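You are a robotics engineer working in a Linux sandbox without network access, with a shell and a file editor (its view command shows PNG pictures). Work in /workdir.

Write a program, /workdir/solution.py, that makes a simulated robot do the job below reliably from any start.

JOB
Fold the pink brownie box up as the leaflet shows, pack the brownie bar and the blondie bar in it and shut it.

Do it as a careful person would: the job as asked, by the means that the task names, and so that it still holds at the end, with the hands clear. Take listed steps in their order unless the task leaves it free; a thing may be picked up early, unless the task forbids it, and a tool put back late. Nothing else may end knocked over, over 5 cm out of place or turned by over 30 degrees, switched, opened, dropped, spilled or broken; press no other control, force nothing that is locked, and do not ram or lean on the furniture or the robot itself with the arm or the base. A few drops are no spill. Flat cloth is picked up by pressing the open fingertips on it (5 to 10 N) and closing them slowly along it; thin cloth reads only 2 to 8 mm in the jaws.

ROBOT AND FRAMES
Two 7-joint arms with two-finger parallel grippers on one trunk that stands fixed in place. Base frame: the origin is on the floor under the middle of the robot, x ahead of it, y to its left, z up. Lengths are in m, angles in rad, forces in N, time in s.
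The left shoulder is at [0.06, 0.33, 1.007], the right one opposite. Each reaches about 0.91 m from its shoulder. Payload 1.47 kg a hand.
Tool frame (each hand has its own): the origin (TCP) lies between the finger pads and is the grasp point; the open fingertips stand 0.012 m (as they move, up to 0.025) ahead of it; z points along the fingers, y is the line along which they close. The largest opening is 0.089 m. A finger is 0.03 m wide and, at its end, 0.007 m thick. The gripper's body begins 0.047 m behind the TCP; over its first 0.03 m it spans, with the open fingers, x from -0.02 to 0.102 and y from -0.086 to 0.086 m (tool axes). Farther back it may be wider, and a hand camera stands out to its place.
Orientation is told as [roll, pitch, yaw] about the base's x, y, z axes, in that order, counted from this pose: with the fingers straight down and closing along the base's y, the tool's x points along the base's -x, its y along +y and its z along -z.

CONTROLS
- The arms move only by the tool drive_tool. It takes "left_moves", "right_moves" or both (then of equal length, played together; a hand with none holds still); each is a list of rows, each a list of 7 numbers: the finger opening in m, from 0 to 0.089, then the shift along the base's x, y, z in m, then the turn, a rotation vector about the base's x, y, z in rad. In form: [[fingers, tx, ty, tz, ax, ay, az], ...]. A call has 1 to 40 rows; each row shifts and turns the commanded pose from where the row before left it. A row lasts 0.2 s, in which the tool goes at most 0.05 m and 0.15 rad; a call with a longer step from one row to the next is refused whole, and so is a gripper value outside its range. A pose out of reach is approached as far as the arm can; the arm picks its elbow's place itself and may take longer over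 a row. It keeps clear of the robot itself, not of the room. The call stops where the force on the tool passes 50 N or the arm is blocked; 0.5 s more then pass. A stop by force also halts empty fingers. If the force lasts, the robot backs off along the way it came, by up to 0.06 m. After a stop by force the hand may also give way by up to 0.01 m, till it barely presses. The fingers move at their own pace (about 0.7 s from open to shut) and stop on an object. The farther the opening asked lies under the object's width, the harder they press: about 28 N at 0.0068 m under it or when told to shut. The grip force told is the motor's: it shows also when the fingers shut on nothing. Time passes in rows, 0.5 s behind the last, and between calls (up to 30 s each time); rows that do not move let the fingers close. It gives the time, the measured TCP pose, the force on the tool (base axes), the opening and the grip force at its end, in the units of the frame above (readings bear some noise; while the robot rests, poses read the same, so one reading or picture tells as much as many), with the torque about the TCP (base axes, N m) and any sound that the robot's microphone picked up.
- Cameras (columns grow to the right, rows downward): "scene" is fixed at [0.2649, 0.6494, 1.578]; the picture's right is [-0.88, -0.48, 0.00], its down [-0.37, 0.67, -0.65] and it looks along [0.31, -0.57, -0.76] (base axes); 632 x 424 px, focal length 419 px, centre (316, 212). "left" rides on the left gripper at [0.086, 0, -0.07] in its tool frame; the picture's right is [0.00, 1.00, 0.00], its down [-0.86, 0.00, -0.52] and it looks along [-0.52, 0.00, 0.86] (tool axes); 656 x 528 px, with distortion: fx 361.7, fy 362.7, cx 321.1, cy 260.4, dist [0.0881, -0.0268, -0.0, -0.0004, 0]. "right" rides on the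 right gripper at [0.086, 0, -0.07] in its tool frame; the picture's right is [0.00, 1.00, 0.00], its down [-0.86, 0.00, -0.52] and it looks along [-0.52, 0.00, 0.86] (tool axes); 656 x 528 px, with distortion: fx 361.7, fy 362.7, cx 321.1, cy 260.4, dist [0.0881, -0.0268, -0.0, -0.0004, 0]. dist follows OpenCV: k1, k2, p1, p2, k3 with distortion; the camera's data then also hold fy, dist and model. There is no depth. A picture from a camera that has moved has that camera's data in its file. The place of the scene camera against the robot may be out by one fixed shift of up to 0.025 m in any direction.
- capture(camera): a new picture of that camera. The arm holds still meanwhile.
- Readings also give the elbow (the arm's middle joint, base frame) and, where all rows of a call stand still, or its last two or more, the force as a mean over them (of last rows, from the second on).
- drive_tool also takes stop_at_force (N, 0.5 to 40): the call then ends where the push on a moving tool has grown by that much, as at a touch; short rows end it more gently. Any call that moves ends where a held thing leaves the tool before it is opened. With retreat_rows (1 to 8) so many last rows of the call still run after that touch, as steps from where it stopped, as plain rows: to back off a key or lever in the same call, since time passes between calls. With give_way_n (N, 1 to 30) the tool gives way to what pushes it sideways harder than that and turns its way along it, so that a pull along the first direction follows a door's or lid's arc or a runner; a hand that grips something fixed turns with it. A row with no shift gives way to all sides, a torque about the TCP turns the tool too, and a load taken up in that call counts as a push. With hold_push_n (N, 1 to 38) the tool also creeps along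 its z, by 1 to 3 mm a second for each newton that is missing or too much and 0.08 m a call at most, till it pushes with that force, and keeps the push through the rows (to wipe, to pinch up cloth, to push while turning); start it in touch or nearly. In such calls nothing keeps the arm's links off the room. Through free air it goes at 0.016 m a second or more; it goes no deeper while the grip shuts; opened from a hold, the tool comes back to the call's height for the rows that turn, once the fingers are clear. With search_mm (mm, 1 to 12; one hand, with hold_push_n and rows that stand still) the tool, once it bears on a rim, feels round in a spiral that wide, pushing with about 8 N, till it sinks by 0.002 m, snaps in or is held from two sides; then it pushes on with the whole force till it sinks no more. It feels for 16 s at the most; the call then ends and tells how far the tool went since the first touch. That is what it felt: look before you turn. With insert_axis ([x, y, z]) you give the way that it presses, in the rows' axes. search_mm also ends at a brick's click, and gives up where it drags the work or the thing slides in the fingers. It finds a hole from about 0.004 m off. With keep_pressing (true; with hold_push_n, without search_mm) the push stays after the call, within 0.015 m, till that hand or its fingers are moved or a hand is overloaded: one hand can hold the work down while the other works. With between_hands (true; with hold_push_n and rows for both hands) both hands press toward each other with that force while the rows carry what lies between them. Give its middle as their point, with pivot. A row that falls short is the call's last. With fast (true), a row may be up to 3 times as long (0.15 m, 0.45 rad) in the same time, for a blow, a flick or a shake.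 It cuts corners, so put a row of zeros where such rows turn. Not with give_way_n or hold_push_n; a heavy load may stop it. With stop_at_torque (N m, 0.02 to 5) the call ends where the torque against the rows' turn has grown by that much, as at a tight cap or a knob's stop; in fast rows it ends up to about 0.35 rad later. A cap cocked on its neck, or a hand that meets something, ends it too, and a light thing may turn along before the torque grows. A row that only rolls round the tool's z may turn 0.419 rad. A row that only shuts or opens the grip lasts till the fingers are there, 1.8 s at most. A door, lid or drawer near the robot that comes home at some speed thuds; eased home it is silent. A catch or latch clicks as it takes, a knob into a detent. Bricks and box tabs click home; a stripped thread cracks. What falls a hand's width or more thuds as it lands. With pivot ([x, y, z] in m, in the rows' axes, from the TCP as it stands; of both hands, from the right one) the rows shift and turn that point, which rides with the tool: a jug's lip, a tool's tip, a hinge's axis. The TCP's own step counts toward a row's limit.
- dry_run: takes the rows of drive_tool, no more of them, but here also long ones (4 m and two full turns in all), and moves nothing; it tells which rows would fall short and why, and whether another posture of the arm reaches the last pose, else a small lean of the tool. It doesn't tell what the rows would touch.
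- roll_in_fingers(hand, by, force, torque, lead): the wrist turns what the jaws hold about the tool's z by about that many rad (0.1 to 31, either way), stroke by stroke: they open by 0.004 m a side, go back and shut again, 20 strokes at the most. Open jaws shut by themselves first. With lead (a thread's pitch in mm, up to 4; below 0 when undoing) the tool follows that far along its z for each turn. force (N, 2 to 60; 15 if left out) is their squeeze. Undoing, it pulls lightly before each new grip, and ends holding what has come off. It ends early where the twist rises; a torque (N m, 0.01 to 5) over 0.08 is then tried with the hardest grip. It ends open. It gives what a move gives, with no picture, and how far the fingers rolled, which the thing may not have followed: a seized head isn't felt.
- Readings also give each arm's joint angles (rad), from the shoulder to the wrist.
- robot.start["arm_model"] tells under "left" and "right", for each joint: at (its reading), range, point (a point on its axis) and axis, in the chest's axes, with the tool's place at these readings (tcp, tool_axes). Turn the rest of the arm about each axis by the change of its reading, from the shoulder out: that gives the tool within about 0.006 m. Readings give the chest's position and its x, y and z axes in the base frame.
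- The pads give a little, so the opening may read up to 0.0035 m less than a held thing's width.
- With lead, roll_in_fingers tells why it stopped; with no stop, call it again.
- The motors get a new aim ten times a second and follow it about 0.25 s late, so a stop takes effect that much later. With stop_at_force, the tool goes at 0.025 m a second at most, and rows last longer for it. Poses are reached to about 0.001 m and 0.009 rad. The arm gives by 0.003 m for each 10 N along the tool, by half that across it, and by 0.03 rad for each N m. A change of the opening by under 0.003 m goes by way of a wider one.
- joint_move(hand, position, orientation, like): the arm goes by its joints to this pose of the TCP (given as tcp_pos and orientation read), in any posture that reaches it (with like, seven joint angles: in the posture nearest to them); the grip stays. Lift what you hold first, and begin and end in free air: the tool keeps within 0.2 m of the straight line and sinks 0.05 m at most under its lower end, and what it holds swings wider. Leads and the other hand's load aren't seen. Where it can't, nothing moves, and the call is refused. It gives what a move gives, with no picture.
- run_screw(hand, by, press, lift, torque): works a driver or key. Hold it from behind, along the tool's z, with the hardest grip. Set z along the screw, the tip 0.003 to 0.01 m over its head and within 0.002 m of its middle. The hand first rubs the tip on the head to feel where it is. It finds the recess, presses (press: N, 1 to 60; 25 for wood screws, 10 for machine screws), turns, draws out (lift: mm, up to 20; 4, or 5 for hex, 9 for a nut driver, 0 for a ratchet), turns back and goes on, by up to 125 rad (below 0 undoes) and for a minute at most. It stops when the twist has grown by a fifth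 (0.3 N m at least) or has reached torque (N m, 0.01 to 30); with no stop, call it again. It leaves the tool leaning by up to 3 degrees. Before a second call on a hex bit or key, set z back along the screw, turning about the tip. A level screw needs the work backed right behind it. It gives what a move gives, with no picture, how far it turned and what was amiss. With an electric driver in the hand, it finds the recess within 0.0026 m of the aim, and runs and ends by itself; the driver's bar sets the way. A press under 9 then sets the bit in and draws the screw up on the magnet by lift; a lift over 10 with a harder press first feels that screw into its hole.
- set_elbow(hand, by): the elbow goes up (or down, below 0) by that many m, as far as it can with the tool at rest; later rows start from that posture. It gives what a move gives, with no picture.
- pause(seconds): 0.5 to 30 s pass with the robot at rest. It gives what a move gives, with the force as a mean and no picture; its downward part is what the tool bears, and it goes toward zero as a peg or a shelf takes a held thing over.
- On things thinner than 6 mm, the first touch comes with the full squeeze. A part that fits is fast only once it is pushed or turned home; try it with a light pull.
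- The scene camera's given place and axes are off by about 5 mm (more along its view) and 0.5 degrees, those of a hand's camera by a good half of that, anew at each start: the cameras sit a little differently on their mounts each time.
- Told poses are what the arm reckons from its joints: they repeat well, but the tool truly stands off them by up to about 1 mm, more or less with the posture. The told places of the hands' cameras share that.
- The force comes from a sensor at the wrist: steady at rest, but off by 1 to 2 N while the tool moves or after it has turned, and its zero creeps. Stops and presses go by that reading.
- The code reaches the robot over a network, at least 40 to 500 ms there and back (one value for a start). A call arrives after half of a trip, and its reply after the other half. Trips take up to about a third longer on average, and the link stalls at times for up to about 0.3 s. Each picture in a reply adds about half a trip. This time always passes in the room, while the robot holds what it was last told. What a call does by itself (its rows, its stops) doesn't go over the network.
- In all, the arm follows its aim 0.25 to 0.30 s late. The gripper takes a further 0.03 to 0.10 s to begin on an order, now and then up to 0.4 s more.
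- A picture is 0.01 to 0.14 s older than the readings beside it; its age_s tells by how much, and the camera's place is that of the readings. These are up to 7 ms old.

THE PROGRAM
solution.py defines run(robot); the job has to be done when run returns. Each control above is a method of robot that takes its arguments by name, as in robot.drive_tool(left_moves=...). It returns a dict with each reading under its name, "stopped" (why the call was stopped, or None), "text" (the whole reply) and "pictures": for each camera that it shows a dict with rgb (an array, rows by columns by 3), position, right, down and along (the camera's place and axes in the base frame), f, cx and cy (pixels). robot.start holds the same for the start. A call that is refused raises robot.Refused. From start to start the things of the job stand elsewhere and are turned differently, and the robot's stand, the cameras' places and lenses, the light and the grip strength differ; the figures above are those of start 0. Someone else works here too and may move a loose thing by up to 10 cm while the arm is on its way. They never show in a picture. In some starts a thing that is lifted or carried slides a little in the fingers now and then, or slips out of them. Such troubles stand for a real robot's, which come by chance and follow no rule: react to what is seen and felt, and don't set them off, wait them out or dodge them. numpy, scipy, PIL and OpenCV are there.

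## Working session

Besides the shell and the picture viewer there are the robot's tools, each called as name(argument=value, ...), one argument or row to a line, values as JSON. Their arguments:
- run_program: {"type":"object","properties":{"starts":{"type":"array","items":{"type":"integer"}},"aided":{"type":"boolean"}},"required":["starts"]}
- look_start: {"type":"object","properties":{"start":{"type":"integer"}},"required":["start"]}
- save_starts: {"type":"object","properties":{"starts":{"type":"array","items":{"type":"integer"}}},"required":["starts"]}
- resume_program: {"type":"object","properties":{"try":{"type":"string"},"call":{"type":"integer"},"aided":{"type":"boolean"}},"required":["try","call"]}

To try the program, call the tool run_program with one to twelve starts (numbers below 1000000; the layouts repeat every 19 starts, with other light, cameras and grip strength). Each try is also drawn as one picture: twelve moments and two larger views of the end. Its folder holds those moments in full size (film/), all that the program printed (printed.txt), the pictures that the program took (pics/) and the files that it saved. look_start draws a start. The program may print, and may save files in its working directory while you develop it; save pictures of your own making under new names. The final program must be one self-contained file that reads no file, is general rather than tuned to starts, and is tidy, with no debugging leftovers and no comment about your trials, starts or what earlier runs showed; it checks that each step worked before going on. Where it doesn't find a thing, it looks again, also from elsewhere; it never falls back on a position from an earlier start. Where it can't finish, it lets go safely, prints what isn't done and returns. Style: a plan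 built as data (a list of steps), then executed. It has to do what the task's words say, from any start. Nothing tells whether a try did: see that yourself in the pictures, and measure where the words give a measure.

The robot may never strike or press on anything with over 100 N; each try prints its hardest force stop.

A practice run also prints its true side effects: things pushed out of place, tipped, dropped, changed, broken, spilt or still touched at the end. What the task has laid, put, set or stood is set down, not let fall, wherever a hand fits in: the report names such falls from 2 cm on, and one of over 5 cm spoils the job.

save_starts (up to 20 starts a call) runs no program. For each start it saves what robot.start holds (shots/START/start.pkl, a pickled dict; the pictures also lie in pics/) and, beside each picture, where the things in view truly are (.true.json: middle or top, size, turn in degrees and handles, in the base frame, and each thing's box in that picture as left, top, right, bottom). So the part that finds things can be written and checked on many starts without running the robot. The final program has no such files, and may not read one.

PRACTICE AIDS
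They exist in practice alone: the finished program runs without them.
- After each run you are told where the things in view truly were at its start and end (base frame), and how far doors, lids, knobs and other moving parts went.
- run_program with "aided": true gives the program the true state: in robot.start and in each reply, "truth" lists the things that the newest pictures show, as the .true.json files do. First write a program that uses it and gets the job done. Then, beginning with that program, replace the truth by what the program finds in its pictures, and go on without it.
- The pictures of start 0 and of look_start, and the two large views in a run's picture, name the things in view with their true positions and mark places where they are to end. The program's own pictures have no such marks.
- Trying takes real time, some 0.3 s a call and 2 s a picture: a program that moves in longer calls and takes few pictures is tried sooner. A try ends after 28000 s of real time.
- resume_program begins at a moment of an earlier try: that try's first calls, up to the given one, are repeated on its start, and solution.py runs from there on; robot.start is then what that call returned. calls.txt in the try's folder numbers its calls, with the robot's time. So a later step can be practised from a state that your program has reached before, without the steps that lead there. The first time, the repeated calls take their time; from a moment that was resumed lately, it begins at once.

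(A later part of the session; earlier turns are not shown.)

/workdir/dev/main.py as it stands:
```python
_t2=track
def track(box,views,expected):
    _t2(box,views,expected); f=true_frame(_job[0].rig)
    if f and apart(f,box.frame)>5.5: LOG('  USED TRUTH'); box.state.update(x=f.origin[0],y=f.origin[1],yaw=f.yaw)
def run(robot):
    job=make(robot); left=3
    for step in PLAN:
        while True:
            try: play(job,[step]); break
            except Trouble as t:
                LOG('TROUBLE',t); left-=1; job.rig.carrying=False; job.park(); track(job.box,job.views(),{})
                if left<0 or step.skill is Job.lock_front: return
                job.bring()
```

run_program(
  starts=[0,7,9,13,14],
  aided=true,
)

```text
start 0: the program ran to its end; ended at 546 s after 295 calls; force stops 0; side effects: none; picture: runs/043_start0/film.png
truly, at the start (base frame, m): pink brownie box middle [0.536, 0.169, 0.785], turned -7.0 degrees; brownie bar middle [0.742, -0.132, 0.8], turned 88.0 degrees; pink brownie box inside top [0.537, 0.171, 0.787], turned -7.0 degrees; blondie bar middle [0.652, -0.13, 0.8], turned 88.0 degrees; pink brownie box left side middle [0.437, 0.182, 0.785], turned to -0.0 degrees (shut 90.0, open 0.0); pink brownie box left back ear middle [0.45, 0.286, 0.785], turned to 0.0 degrees (shut 90.0, open 0.0); pink brownie box left front ear middle [0.423, 0.075, 0.785], turned to -0.0 degrees (shut 90.0, open 0.0); pink brownie box back wall middle [0.55, 0.274, 0.785], turned to -0.0 degrees (shut 90.0, open 0.0); pink brownie box front wall middle [0.523, 0.064, 0.785], turned to -0.0 degrees (shut 90.0, open 0.0); pink brownie box wall top middle [0.52, 0.037, 0.785], turned to -0.0 degrees (shut 90.0, open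 0.0); pink brownie box inner wall middle [0.516, 0.01, 0.785], turned to 0.0 degrees (shut 90.0, open 0.0); pink brownie box left lid wing middle [0.473, 0.388, 0.785], turned to 0.0 degrees (shut 90.0, open 0.0); pink brownie box right side middle [0.636, 0.157, 0.785], turned to -0.0 degrees (shut 90.0, open 0.0); pink brownie box lid middle [0.562, 0.374, 0.785], turned to 0.0 degrees (shut 90.0, open 0.0); pink brownie box right back ear middle [0.649, 0.261, 0.785], turned to 0.0 degrees (shut 90.0, open 0.0); pink brownie box right front ear middle [0.623, 0.05, 0.785], turned to -0.0 degrees (shut 90.0, open 0.0)
truly, at the end (base frame, m): pink brownie box middle [0.49, 0.104, 0.785], turned -1.0 degrees; brownie bar middle [0.521, 0.103, 0.796], turned 89.0 degrees; pink brownie box inside top [0.49, 0.105, 0.787], turned -1.0 degrees; blondie bar middle [0.462, 0.103, 0.797], turned 89.0 degrees; pink brownie box wall top middle [0.489, 0.025, 0.833], turned to 91.5 degrees (shut 90.0, open 0.0); pink brownie box front wall middle [0.489, 0.022, 0.809], turned to 89.4 degrees (shut 90.0, open 0.0); pink brownie box inner wall middle [0.489, 0.029, 0.809], turned to 87.6 degrees (shut 90.0, open 0.0); pink brownie box left front ear middle [0.442, 0.026, 0.808], turned to 89.6 degrees (shut 90.0, open 0.0); pink brownie box lid flap middle [0.494, 0.384, 0.842], turned to 74.6 degrees (shut 90.0, open 0.0); pink brownie box lid middle [0.493, 0.308, 0.808], turned to 2.5 degrees (shut 90.0, open 0.0); pink brownie box right front ear middle [0.536, 0.025, 0.809], turned to 89.6 degrees (shut 90.0, open 0.0); pink brownie box left lid wing middle [0.409, 0.309, 0.822], turned to 50.7 degrees (shut 90.0, open 0.0); pink brownie box right lid wing middle [0.577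, 0.307, 0.822], turned to 47.6 degrees (shut 90.0, open 0.0); pink brownie box left back ear middle [0.442, 0.181, 0.808], turned to 92.5 degrees (shut 90.0, open 0.0); pink brownie box right back ear middle [0.541, 0.181, 0.809], turned to 90.1 degrees (shut 90.0, open 0.0); pink brownie box back wall middle [0.491, 0.209, 0.789], turned to 9.0 degrees (shut 90.0, open 0.0)
truly, parts that move: pink brownie box left side turns from 90 (shut) to 0 (open) degrees: -0 at the start, -0 to 132.2 on the way, 91.2 at the end; pink brownie box left back ear turns from 90 (shut) to 0 (open) degrees: 0 at the start, 0 to 161.8 on the way, 92.5 at the end; pink brownie box left front ear turns from 90 (shut) to 0 (open) degrees: -0 at the start, -0.1 to 160.6 on the way, 89.6 at the end; pink brownie box back wall turns from 90 (shut) to 0 (open) degrees: -0 at the start, -0.1 to 90.5 on the way, 9 at the end; pink brownie box front wall turns from 90 (shut) to 0 (open) degrees: -0 at the start, -0.1 to 90.6 on the way, 89.4 at the end; pink brownie box wall top turns from 90 (shut) to 0 (open) degrees: -0 at the start, -0 to 98 on the way, 91.5 at the end; pink brownie box inner wall turns from 90 (shut) to 0 (open) degrees: 0 at the start, 0 to 112.7 on the way, 87.6 at the end; pink brownie box left lid wing turns from 90 (shut) to 0 (open) degrees: 0 at the start, 0 to 89 on the way, 50.7 at the end

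start 7: the program ran to its end; ended at 415 s after 272 calls; force stops 0; side effects: none; picture: runs/043_start7/film.png
truly, at the start (base frame, m): pink brownie box middle [0.491, 0.127, 0.785], turned -8.0 degrees; brownie bar middle [0.466, -0.186, 0.8], turned 94.0 degrees; pink brownie box inside top [0.492, 0.129, 0.787], turned -8.0 degrees; blondie bar middle [0.376, -0.192, 0.8], turned 94.0 degrees; serving slab middle [0.421, -0.189, 0.787], turned 94.0 degrees; pink brownie box left side middle [0.392, 0.14, 0.785], turned to -0.0 degrees (shut 90.0, open 0.0); pink brownie box left front ear middle [0.377, 0.034, 0.785], turned to -0.0 degrees (shut 90.0, open 0.0); pink brownie box left back ear middle [0.406, 0.245, 0.785], turned to 0.0 degrees (shut 90.0, open 0.0); pink brownie box inner wall middle [0.47, -0.032, 0.785], turned to 0.0 degrees (shut 90.0, open 0.0); pink brownie box front wall middle [0.477, 0.022, 0.785], turned to -0.0 degrees (shut 90.0, open 0.0); pink brownie box wall top middle [0.474, -0.005, 0.785], turned to -0.0 degrees (shut 90.0, open 0.0); pink brownie box back wall middle [0.506, 0.232, 0.785], turned to -0.0 degrees (shut 90.0, open 0.0); pink brownie box left lid wing middle [0.43, 0.346, 0.785], turned to 0.0 degrees (shut 90.0, open 0.0); pink brownie box right side middle [0.591, 0.113, 0.785], turned to -0.0 degrees (shut 90.0, open 0.0); pink brownie box right front ear middle [0.577, 0.007, 0.785], turned to -0.0 degrees (shut 90.0, open 0.0); pink brownie box lid middle [0.519, 0.331, 0.785], turned to 0.0 degrees (shut 90.0, open 0.0)
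truly, at the end (base frame, m): pink brownie box middle [0.473, 0.095, 0.785], turned -1.0 degrees; pink brownie box inside top [0.473, 0.097, 0.787], turned -1.0 degrees; pink brownie box wall top middle [0.471, 0.017, 0.833], turned to 91.8 degrees (shut 90.0, open 0.0); pink brownie box front wall middle [0.471, 0.013, 0.809], turned to 89.4 degrees (shut 90.0, open 0.0); pink brownie box lid flap middle [0.471, 0.024, 0.811], turned to 91.1 degrees (shut 90.0, open 0.0); pink brownie box left front ear middle [0.424, 0.018, 0.809], turned to 89.6 degrees (shut 90.0, open 0.0); pink brownie box inner wall middle [0.471, 0.021, 0.809], turned to 87.4 degrees (shut 90.0, open 0.0); pink brownie box lid middle [0.473, 0.1, 0.832], turned to 90.4 degrees (shut 90.0, open 0.0); pink brownie box back wall middle [0.475, 0.177, 0.809], turned to 90.5 degrees (shut 90.0, open 0.0); pink brownie box left lid wing middle [0.4, 0.099, 0.813], turned to 87.8 degrees (shut 90.0, open 0.0); pink brownie box left side middle [0.397, 0.097, 0.809], turned to 89.8 degrees (shut 90.0, open 0.0); pink brownie box right lid wing middle [0.546, 0.095, 0.813], turned to 87.9 degrees (shut 90.0, open 0.0); pink brownie box right side middle [0.549, 0.093, 0.809], turned to 90.2 degrees (shut 90.0, open 0.0); serving slab middle [0.421, -0.189, 0.787], turned 94.0 degrees; leaflet middle [0.758, 0.061, 0.916], turned -101.0 degrees
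truly, parts that move: pink brownie box left side turns from 90 (shut) to 0 (open) degrees: -0 at the start, -0 to 133.1 on the way, 89.8 at the end; pink brownie box left front ear turns from 90 (shut) to 0 (open) degrees: -0 at the start, -0.1 to 159.5 on the way, 89.6 at the end; pink brownie box left back ear turns from 90 (shut) to 0 (open) degrees: 0 at the start, 0 to 161.2 on the way, 91.8 at the end; pink brownie box inner wall turns from 90 (shut) to 0 (open) degrees: 0 at the start, 0 to 111 on the way, 87.4 at the end; pink brownie box front wall turns from 90 (shut) to 0 (open) degrees: -0 at the start, -0 to 90.6 on the way, 89.4 at the end; pink brownie box wall top turns from 90 (shut) to 0 (open) degrees: -0 at the start, -0 to 97.4 on the way, 91.8 at the end; pink brownie box back wall turns from 90 (shut) to 0 (open) degrees: -0 at the start, -0.1 to 90.6 on the way, 90.5 at the end; pink brownie box left lid wing turns from 90 (shut) to 0 (open) degrees: 0 at the start, 0 to 106.5 on the way, 87.8 at the end

start 9: the program ran to its end; ended at 490 s after 302 calls; force stops 2, the hardest at 50 N; side effects: none; picture: runs/043_start9/film.png
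truly, at the start (base frame, m): pink brownie box middle [0.369, 0.223, 0.785], turned 11.0 degrees; brownie bar middle [0.354, -0.059, 0.8], turned -77.0 degrees; pink brownie box inside top [0.369, 0.225, 0.787], turned 11.0 degrees; blondie bar middle [0.442, -0.039, 0.8], turned -77.0 degrees; pink brownie box right back ear middle [0.449, 0.345, 0.785], turned to 0.0 degrees (shut 90.0, open 0.0); pink brownie box back wall middle [0.35, 0.327, 0.785], turned to -0.0 degrees (shut 90.0, open 0.0); pink brownie box right lid wing middle [0.42, 0.446, 0.785], turned to 0.0 degrees (shut 90.0, open 0.0); pink brownie box lid middle [0.331, 0.426, 0.785], turned to 0.0 degrees (shut 90.0, open 0.0); pink brownie box right side middle [0.468, 0.242, 0.785], turned to -0.0 degrees (shut 90.0, open 0.0); serving slab middle [0.398, -0.049, 0.787], turned -77.0 degrees; pink brownie box left back ear middle [0.251, 0.308, 0.785], turned to 0.0 degrees (shut 90.0, open 0.0); pink brownie box left lid wing middle [0.242, 0.412, 0.785], turned to 0.0 degrees (shut 90.0, open 0.0); pink brownie box lid flap middle [0.314, 0.52, 0.785], turned to 0.0 degrees (shut 90.0, open 0.0); pink brownie box left side middle [0.27, 0.205, 0.785], turned to -0.0 degrees (shut 90.0, open 0.0); pink brownie box inner wall middle [0.399, 0.066, 0.785], turned to 0.0 degrees (shut 90.0, open 0.0); pink brownie box wall top middle [0.394, 0.092, 0.785], turned to -0.0 degrees (shut 90.0, open 0.0)
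truly, at the end (base frame, m): pink brownie box middle [0.531, 0.152, 0.785], turned -3.0 degrees; brownie bar middle [0.567, 0.148, 0.797], turned -93.0 degrees; pink brownie box inside top [0.531, 0.154, 0.787], turned -3.0 degrees; blondie bar middle [0.48, 0.153, 0.796], turned -93.0 degrees; pink brownie box lid flap middle [0.541, 0.368, 0.942], turned to 72.4 degrees (shut 90.0, open 0.0); pink brownie box lid middle [0.539, 0.324, 0.871], turned to 5.7 degrees (shut 90.0, open 0.0); pink brownie box left lid wing middle [0.455, 0.319, 0.883], turned to 51.2 degrees (shut 90.0, open 0.0); pink brownie box right lid wing middle [0.624, 0.313, 0.882], turned to 45.2 degrees (shut 90.0, open 0.0); pink brownie box wall top middle [0.528, 0.073, 0.833], turned to 89.7 degrees (shut 90.0, open 0.0); pink brownie box front wall middle [0.528, 0.07, 0.809], turned to 89.4 degrees (shut 90.0, open 0.0); pink brownie box inner wall middle [0.528, 0.077, 0.809], turned to 89.4 degrees (shut 90.0, open 0.0); pink brownie box left front ear middle [0.481, 0.076, 0.808], turned to 89.6 degrees (shut 90.0, open 0.0); pink brownie box right front ear middle [0.574, 0.071, 0.808], turned to 89.6 degrees (shut 90.0, open 0.0); pink brownie box back wall middle [0.536, 0.252, 0.801], turned to 40.0 degrees (shut 90.0, open 0.0); pink brownie box left back ear middle [0.486, 0.232, 0.808], turned to 91.2 degrees (shut 90.0, open 0.0); pink brownie box right back ear middle [0.584, 0.227, 0.808], turned to 92.0 degrees (shut 90.0, open 0.0)
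truly, parts that move: pink brownie box right back ear turns from 90 (shut) to 0 (open) degrees: 0 at the start, -1.2 to 161.4 on the way, 92 at the end; pink brownie box back wall turns from 90 (shut) to 0 (open) degrees: -0 at the start, -0.3 to 90.6 on the way, 40 at the end; pink brownie box right lid wing turns from 90 (shut) to 0 (open) degrees: 0 at the start, 0 to 92.5 on the way, 45.2 at the end; pink brownie box lid turns from 90 (shut) to 0 (open) degrees: 0 at the start, -1.1 to 18.5 on the way, 5.7 at the end; pink brownie box right side turns from 90 (shut) to 0 (open) degrees: -0 at the start, -0 to 134.8 on the way, 91.3 at the end; pink brownie box left back ear turns from 90 (shut) to 0 (open) degrees: 0 at the start, -0.4 to 160.1 on the way, 91.2 at the end; pink brownie box left lid wing turns from 90 (shut) to 0 (open) degrees: 0 at the start, 0 to 89.4 on the way, 51.2 at the end; pink brownie box lid flap turns from 90 (shut) to 0 (open) degrees: 0 at the start, 0 to 153.1 on the way, 72.4 at the end

start 13: the program ran to its end; ended at 202 s after 126 calls; force stops 0; side effects: none; picture: runs/043_start13/film.png
truly, at the start (base frame, m): pink brownie box middle [0.618, 0.133, 0.785], turned -11.0 degrees; brownie bar middle [0.768, -0.073, 0.8], turned 156.0 degrees; pink brownie box inside top [0.619, 0.135, 0.787], turned -11.0 degrees; blondie bar middle [0.73, -0.155, 0.8], turned 156.0 degrees; pink brownie box inner wall middle [0.587, -0.024, 0.785], turned to 0.0 degrees (shut 90.0, open 0.0); pink brownie box left front ear middle [0.499, 0.047, 0.785], turned to -0.0 degrees (shut 90.0, open 0.0); pink brownie box wall top middle [0.593, 0.003, 0.785], turned to -0.0 degrees (shut 90.0, open 0.0); pink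 brownie box left side middle [0.52, 0.153, 0.785], turned to -0.0 degrees (shut 90.0, open 0.0); pink brownie box front wall middle [0.598, 0.029, 0.785], turned to -0.0 degrees (shut 90.0, open 0.0); pink brownie box left back ear middle [0.54, 0.256, 0.785], turned to 0.0 degrees (shut 90.0, open 0.0); serving slab middle [0.749, -0.114, 0.787], turned 156.0 degrees; pink brownie box right front ear middle [0.696, 0.008, 0.785], turned to -0.0 degrees (shut 90.0, open 0.0); pink brownie box left lid wing middle [0.57, 0.356, 0.785], turned to 0.0 degrees (shut 90.0, open 0.0); pink brownie box back wall middle [0.639, 0.237, 0.785], turned to -0.0 degrees (shut 90.0, open 0.0)
truly, at the end (base frame, m): pink brownie box middle [0.535, 0.162, 0.785], turned -9.0 degrees; brownie bar middle [0.768, -0.073, 0.8], turned 156.0 degrees; pink brownie box inside top [0.535, 0.164, 0.787], turned -9.0 degrees; blondie bar middle [0.73, -0.155, 0.8], turned 156.0 degrees; pink brownie box inner wall middle [0.52, 0.068, 0.847], turned to 27.6 degrees (shut 90.0, open 0.0); pink brownie box wall top middle [0.517, 0.053, 0.826], turned to 50.8 degrees (shut 90.0, open 0.0); pink brownie box left front ear middle [0.47, 0.093, 0.815], turned to 88.2 degrees (shut 90.0, open 0.0); pink brownie box front wall middle [0.519, 0.067, 0.804], turned to 51.3 degrees (shut 90.0, open 0.0); pink brownie box right front ear middle [0.574, 0.075, 0.814], turned to 88.2 degrees (shut 90.0, open 0.0); pink brownie box left back ear middle [0.493, 0.248, 0.814], turned to 90.0 degrees (shut 90.0, open 0.0); pink brownie box right back ear middle [0.601, 0.23, 0.814], turned to 90.9 degrees (shut 90.0, open 0.0); pink brownie box lid middle [0.569, 0.366, 0.785], turned to -0.0 degrees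 (shut 90.0, open 0.0); pink brownie box back wall middle [0.552, 0.266, 0.785], turned to 0.0 degrees (shut 90.0, open 0.0); pink brownie box left side middle [0.454, 0.175, 0.809], turned to 77.7 degrees (shut 90.0, open 0.0); pink brownie box left lid wing middle [0.48, 0.383, 0.785], turned to 0.4 degrees (shut 90.0, open 0.0); pink brownie box right lid wing middle [0.658, 0.354, 0.785], turned to 0.3 degrees (shut 90.0, open 0.0)
truly, parts that move: pink brownie box inner wall turns from 90 (shut) to 0 (open) degrees: 0 at the start, 0 to 54.7 on the way, 27.6 at the end; pink brownie box left front ear turns from 90 (shut) to 0 (open) degrees: -0 at the start, -0.1 to 160.9 on the way, 88.2 at the end; pink brownie box wall top turns from 90 (shut) to 0 (open) degrees: -0 at the start, -0 to 92.1 on the way, 50.8 at the end; pink brownie box left side turns from 90 (shut) to 0 (open) degrees: -0 at the start, -0 to 132.5 on the way, 77.7 at the end; pink brownie box front wall turns from 90 (shut) to 0 (open) degrees: -0 at the start, -0.1 to 90.6 on the way, 51.3 at the end; pink brownie box left back ear turns from 90 (shut) to 0 (open) degrees: 0 at the start, 0 to 160.3 on the way, 90 at the end; pink brownie box right front ear turns from 90 (shut) to 0 (open) degrees: -0 at the start, -1 to 157.1 on the way, 88.2 at the end; pink brownie box left lid wing turns from 90 (shut) to 0 (open) degrees: 0 at the start, 0 to 0.4 on the way, 0.4 at the end

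start 14: the program ran to its end; ended at 445 s after 303 calls; force stops 0; side effects: none; picture: runs/043_start14/film.png
truly, at the start (base frame, m): pink brownie box middle [0.543, 0.181, 0.785], turned 39.0 degrees; brownie bar middle [0.497, -0.11, 0.8], turned -81.0 degrees; pink brownie box inside top [0.542, 0.182, 0.787], turned 39.0 degrees; blondie bar middle [0.586, -0.095, 0.8], turned -81.0 degrees; pink brownie box left back ear middle [0.399, 0.199, 0.785], turned to 0.0 degrees (shut 90.0, open 0.0); pink brownie box left lid wing middle [0.341, 0.286, 0.785], turned to 0.0 degrees (shut 90.0, open 0.0); serving slab middle [0.541, -0.102, 0.787], turned -81.0 degrees; pink brownie box left side middle [0.465, 0.117, 0.785], turned to 0.0 degrees (shut 90.0, open 0.0); pink brownie box back wall middle [0.477, 0.263, 0.785], turned to -0.0 degrees (shut 90.0, open 0.0); pink brownie box lid middle [0.413, 0.341, 0.785], turned to -0.0 degrees (shut 90.0, open 0.0); pink brownie box left front ear middle [0.533, 0.034, 0.785], turned to -0.0 degrees (shut 90.0, open 0.0); pink brownie box lid flap middle [0.353, 0.415, 0.785], turned to 0.0 degrees (shut 90.0, open 0.0); pink brownie box right lid wing middle [0.481, 0.4, 0.785], turned to 0.0 degrees (shut 90.0, open 0.0); pink brownie box right back ear middle [0.555, 0.326, 0.785], turned to 0.0 degrees (shut 90.0, open 0.0); pink brownie box right side middle [0.621, 0.245, 0.785], turned to -0.0 degrees (shut 90.0, open 0.0); pink brownie box front wall middle [0.61, 0.099, 0.785], turned to -0.0 degrees (shut 90.0, open 0.0)
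truly, at the end (base frame, m): pink brownie box middle [0.495, 0.096, 0.785], turned -1.0 degrees; pink brownie box inside top [0.495, 0.098, 0.787], turned -1.0 degrees; pink brownie box wall top middle [0.493, 0.018, 0.833], turned to 90.8 degrees (shut 90.0, open 0.0); pink brownie box front wall middle [0.493, 0.014, 0.809], turned to 89.4 degrees (shut 90.0, open 0.0); pink brownie box inner wall middle [0.493, 0.021, 0.809], turned to 88.3 degrees (shut 90.0, open 0.0); pink brownie box left front ear middle [0.446, 0.019, 0.809], turned to 89.6 degrees (shut 90.0, open 0.0); pink brownie box lid flap middle [0.493, 0.025, 0.809], turned to 89.7 degrees (shut 90.0, open 0.0); pink brownie box lid middle [0.495, 0.101, 0.831], turned to 91.0 degrees (shut 90.0, open 0.0); pink brownie box back wall middle [0.496, 0.177, 0.809], turned to 90.5 degrees (shut 90.0, open 0.0); serving slab middle [0.541, -0.102, 0.787], turned -81.0 degrees; pink brownie box left lid wing middle [0.422, 0.1, 0.812], turned to 87.8 degrees (shut 90.0, open 0.0); pink brownie box left side middle [0.418, 0.098, 0.809], turned to 89.9 degrees (shut 90.0, open 0.0); pink brownie box right lid wing middle [0.567, 0.096, 0.812], turned to 87.8 degrees (shut 90.0, open 0.0); pink brownie box right side middle [0.571, 0.094, 0.809], turned to 89.8 degrees (shut 90.0, open 0.0); leaflet middle [0.894, 0.092, 0.916], turned -108.0 degrees
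truly, parts that move: pink brownie box left back ear turns from 90 (shut) to 0 (open) degrees: 0 at the start, -1 to 157.9 on the way, 90.1 at the end; pink brownie box left lid wing turns from 90 (shut) to 0 (open) degrees: 0 at the start, 0 to 106.1 on the way, 87.8 at the end; pink brownie box left side turns from 90 (shut) to 0 (open) degrees: 0 at the start, 0 to 134.8 on the way, 89.9 at the end; pink brownie box back wall turns from 90 (shut) to 0 (open) degrees: -0 at the start, -0.1 to 90.6 on the way, 90.5 at the end; pink brownie box lid turns from 90 (shut) to 0 (open) degrees: -0 at the start, -1 to 91 on the way, 91 at the end; pink brownie box left front ear turns from 90 (shut) to 0 (open) degrees: -0 at the start, -1.1 to 158.2 on the way, 89.6 at the end; pink brownie box lid flap turns from 90 (shut) to 0 (open) degrees: 0 at the start, 0 to 153.6 on the way, 89.7 at the end; pink brownie box right lid wing turns from 90 (shut) to 0 (open) degrees: 0 at the start, 0 to 106.4 on the way, 87.8 at the end
```

```bash
cd /workdir; cp -r dev/parts dev/parts_043
cat > dev/brief.py <<'E'
# brief.py run-glob : one line per step with worst vision error, angles, troubles
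import sys,glob,re,numpy as np
for d in sorted(glob.glob(f'/workdir/runs/{sys.argv[1]}*')):
    o=d.split('/')[-1]
    for blk in open(d+'/log.txt').read().split('STEP ')[1:]:
        E=[list(map(float,m[0].split()))[:2]+[float(m[1])] for m in re.findall(r'(?:SEE|SURVEY).*?ERR\[(.*?)\](\S+)',blk)]
        A=dict(re.findall(r' ([A-Z]{2,3})=(-?\d+)',blk)); o+=f" |{blk.split()[0]}:"
        if E:
            w=max(E,key=lambda e:np.hypot(e[0],e[1])+3*abs(e[2]))
            if np.hypot(w[0],w[1])+3*abs(w[2])>2.5 or blk[0]=='0': o+='(%g,%g,%g)'%tuple(w)
        o+=''.join(k+v for k,v in A.items() if len(A)<4)+''.join(' !'+t[:50] for t in re.findall(r'TROUBLE (.*)',blk))+'T'*blk.count('USED TRUTH')
    print(o)
E
python3 dev/brief.py 043; grep -A28 "STEP 9" runs/043_start13/log.txt | cut -c1-150;  grep -A16 "STEP 9" runs/043_start7/log.txt | tail -12| cut -c1-150
```

```text
043_start0 |0:(-1.8,0.7,0.3) |1: |2:LS77 |3:RS79 |4:RS74RBE91 |5:(-3,0.7,-0.4)LS72LBE93 |6:(-2.2,0.8,0.1)RFE91 |7:(-2.1,0.9,0.1)LFE92 |8:FW45WT1IW1 |9:(-2.1,1.1,0.2) |10:WT91 |11:(-2.3,1.2,-0.1)LW42 |12:RW48 |13:(23.6,-0.6,5.1)FL93T |14:(-1.4,0.6,0.5) |15: !the brownie is not to be seen |15:BW40RS90 |16: |17:(-6.7,118.7,2.3)BW9LID2FL75T
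043_start13 |0:(-1.2,-0.6,-0.6) |1:(-1.3,0.3,-0.8) |2:(-1.1,0.1,-0.6)LS77 |3:(-2.7,0.5,-0.8)RS79 |4:(-1.2,0.4,-0.5)RS74RBE92 |5:LS72LBE92 |6:(-1,0.2,-0.6)RFE90 |7:(-1.6,0.2,-0.7)LFE92 |8:(-1.5,0.3,-0.7)FW44WT1IW1 |9:(-1.6,0.6,-0.9) !a pose is out of reach
043_start14 |0:(1.9,0,0.3) |1:(1.7,0.6,0.5) |2:LS79 |3:(1.5,1.6,0.3)RS78 |4:(2.8,1.1,0.4)RS72RBE93 |5:LS74LBE90 |6:(1.7,1.1,0.4)RFE92 |7:(1.4,1.8,0.3)LFE90 |8:FW45WT1IW1 |9:(0.9,2.1,0.2) |10:WT90 |11:LW41 |12:(1.8,1,-0.3)RW45 |13:(2,1.5,-0.2)FL90 |14:(1.6,1.3,0.2)LW51BW41LID6 |15: |16: |17:(2.2,2.4,0.1)
043_start7 |0:(-0.7,0.1,0.1) |1: |2:LS78 |3:RS78 |4:RS73RBE91 |5:LS73LBE92 |6:RFE91 |7:LFE91 |8:FW45WT1IW1 |9: |10:WT92 |11:LW40 |12:RW47 |13:FL91 |14:LW51BW41LID6 |15: |16: |17:
043_start9 |0:(-1.5,-0.4,0.1) |1: !stopped in row 7 (left hand): the force on the too |1: |2:(-1.2,-1.9,0.1)LS79 |3:(-2,-1.9,0.2)RS79 |4:RS74RBE92 |5:LS73LBE92 |6:RFE91 |7:LFE92 |8:FW44WT1IW1 |9: |10: |11:LW43 |12:RW45 |13:FL72WT91 |14:LW35IW89 !stopped in row 3 (right hand): the force on the to |14:LW51BW41LID6 |15: |16: !the blondie is not to be seen |16: |17: !the box has moved
STEP 9 roll the inner wall over and lock it
179 #106 lock_front l[0.4 81.4 64]g89 F[0 -0 0]
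181 #107 lock_front l[-0.2 81.8 36]g79 F[-0 -0 10] LS=92 RS=92
  SEE at[532.4 154.  784.4]-9.3 ERR[-1.7  0.5  0.6]-0.8 {'near side': 92, 'far side': 92} (array([227,  65, 127]), array([230,  73, 132]))
185 #111 lock_front r[-0 -116.1 81.3]g56 F[-0 -1 0] lF[-0 2 9] tilt2 LBE=93 FW=86 WT=4 IW=3 BW=2
187 #112 lock_front r[0.3 -60.5 47.5]g58 F[-0 -1 4] lF[-0 -1 9] FW=91 WT=62 IW=13 BW=0
188 #113 lock_front r[0.6 -59.9 39.9]g50 F[-1 -2 7] lF[-0 -0 9] WT=69 IW=28
189 #114 lock_front r[0.9 -62.9 31.5]g43 F[-2 -3 8] lF[-0 0 9] IW=52
192 #117 lock_front r[0.2 -67.6 20.3]g30 F[-1 -1 4] lF[0 0 11] WT=90
193 #118 lock_front r[-0.3 -66.8 14]g37 F[-1 1 1] lF[1 1 10] WT=92
194 #119 lock_front r[-0.1 -67.1 13.9]g37 F[-1 1 1] right hand out of reach, approached as far as the arm can: row 1 (row 1: the arm would meet the ot
TROUBLE a pose is out of reach
197 #121 rise l[-1.7 80.8 107]g76 F[1 0 0] r[-0.6 -65 111]g37 F[-0 -0 -0] LS=78 RS=79 LFE=88 LBE=90 FW=51 WT=51 IW=28
199 #122 park r[-21.3 -127.8 171.2]g60 F[-0 -0 0]
201 #123 park l[-2.2 169.2 187.4]g60 F[1 -0 1]
  SEE at[533.6 162.8 784.4]-9.9 ERR[-1.6  0.6  0.6]-0.9 {} (array([202, 124,  31]), array([251, 187, 116]))
184 #112 lock_front r[1.2 -59.6 46.8]g58 F[0 -1 3] lF[-4 -3 7] FW=91 WT=63 IW=13 BW=0
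185 #113 lock_front r[1.3 -59.4 39.1]g51 F[-2 -6 9] lF[-4 -2 7] WT=69 IW=28
188 #115 lock_front r[0.1 -63.7 23.3]g41 F[2 3 2] lF[-5 -2 9] LBE=98 RBE=95 WT=84 IW=43
190 #116 lock_front r[-0.5 -68.8 16.5]g30 F[1 2 3] lF[-5 -3 9] FW=89 WT=97 IW=50
191 #117 lock_front r[-0.3 -68.4 12]g36 F[-1 1 2] lF[-5 -2 9]
192 #118 lock_front r[0 -70.8 7.1]g37 F[1 2 1] lF[-5 -3 9] IW=56
193 #119 lock_front r[-0.5 -72.2 5.5]g33 F[1 3 -1] lF[-5 -3 9] IW=60
195 #120 lock_front r[0.4 -77.1 8.4]g13 F[-2 -5 5] lF[-3 -1 8] LBE=101 RBE=98 FW=90 WT=69 IW=111
196 #121 lock_front r[0.3 -77.1 8.8]g13 F[0 1 3] lF[-3 -1 9]
196 #122 lock_front r[-0.6 -77.6 10]g11 F[1 4 2] lF[-4 -3 9] tilt2 BW=2
197 #123 lock_front r[-0.2 -80.1 5.7]g9 F[-0 2 -2] lF[-5 -3 7] LBE=96 RBE=95
199 #124 lock_front r[-0.4 -80.3 4.7]g9 F[0 -1 3] lF[-5 -3 6] BW=0
```

```bash
cd /workdir && wc -l dev/parts/*.py dev/main.py && ls runs | tail -12
```

```text
   83 dev/parts/dbg.py
  224 dev/parts/p1_motion.py
  345 dev/parts/p2_vision.py
  102 dev/parts/p3_fold.py
  412 dev/parts/p4_job.py
   13 dev/main.py
 1179 total
039_start7
040_start7
041_start7
042_start11
042_start14
042_start6
042_start9
043_start0
043_start13
043_start14
043_start7
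043_start9
```

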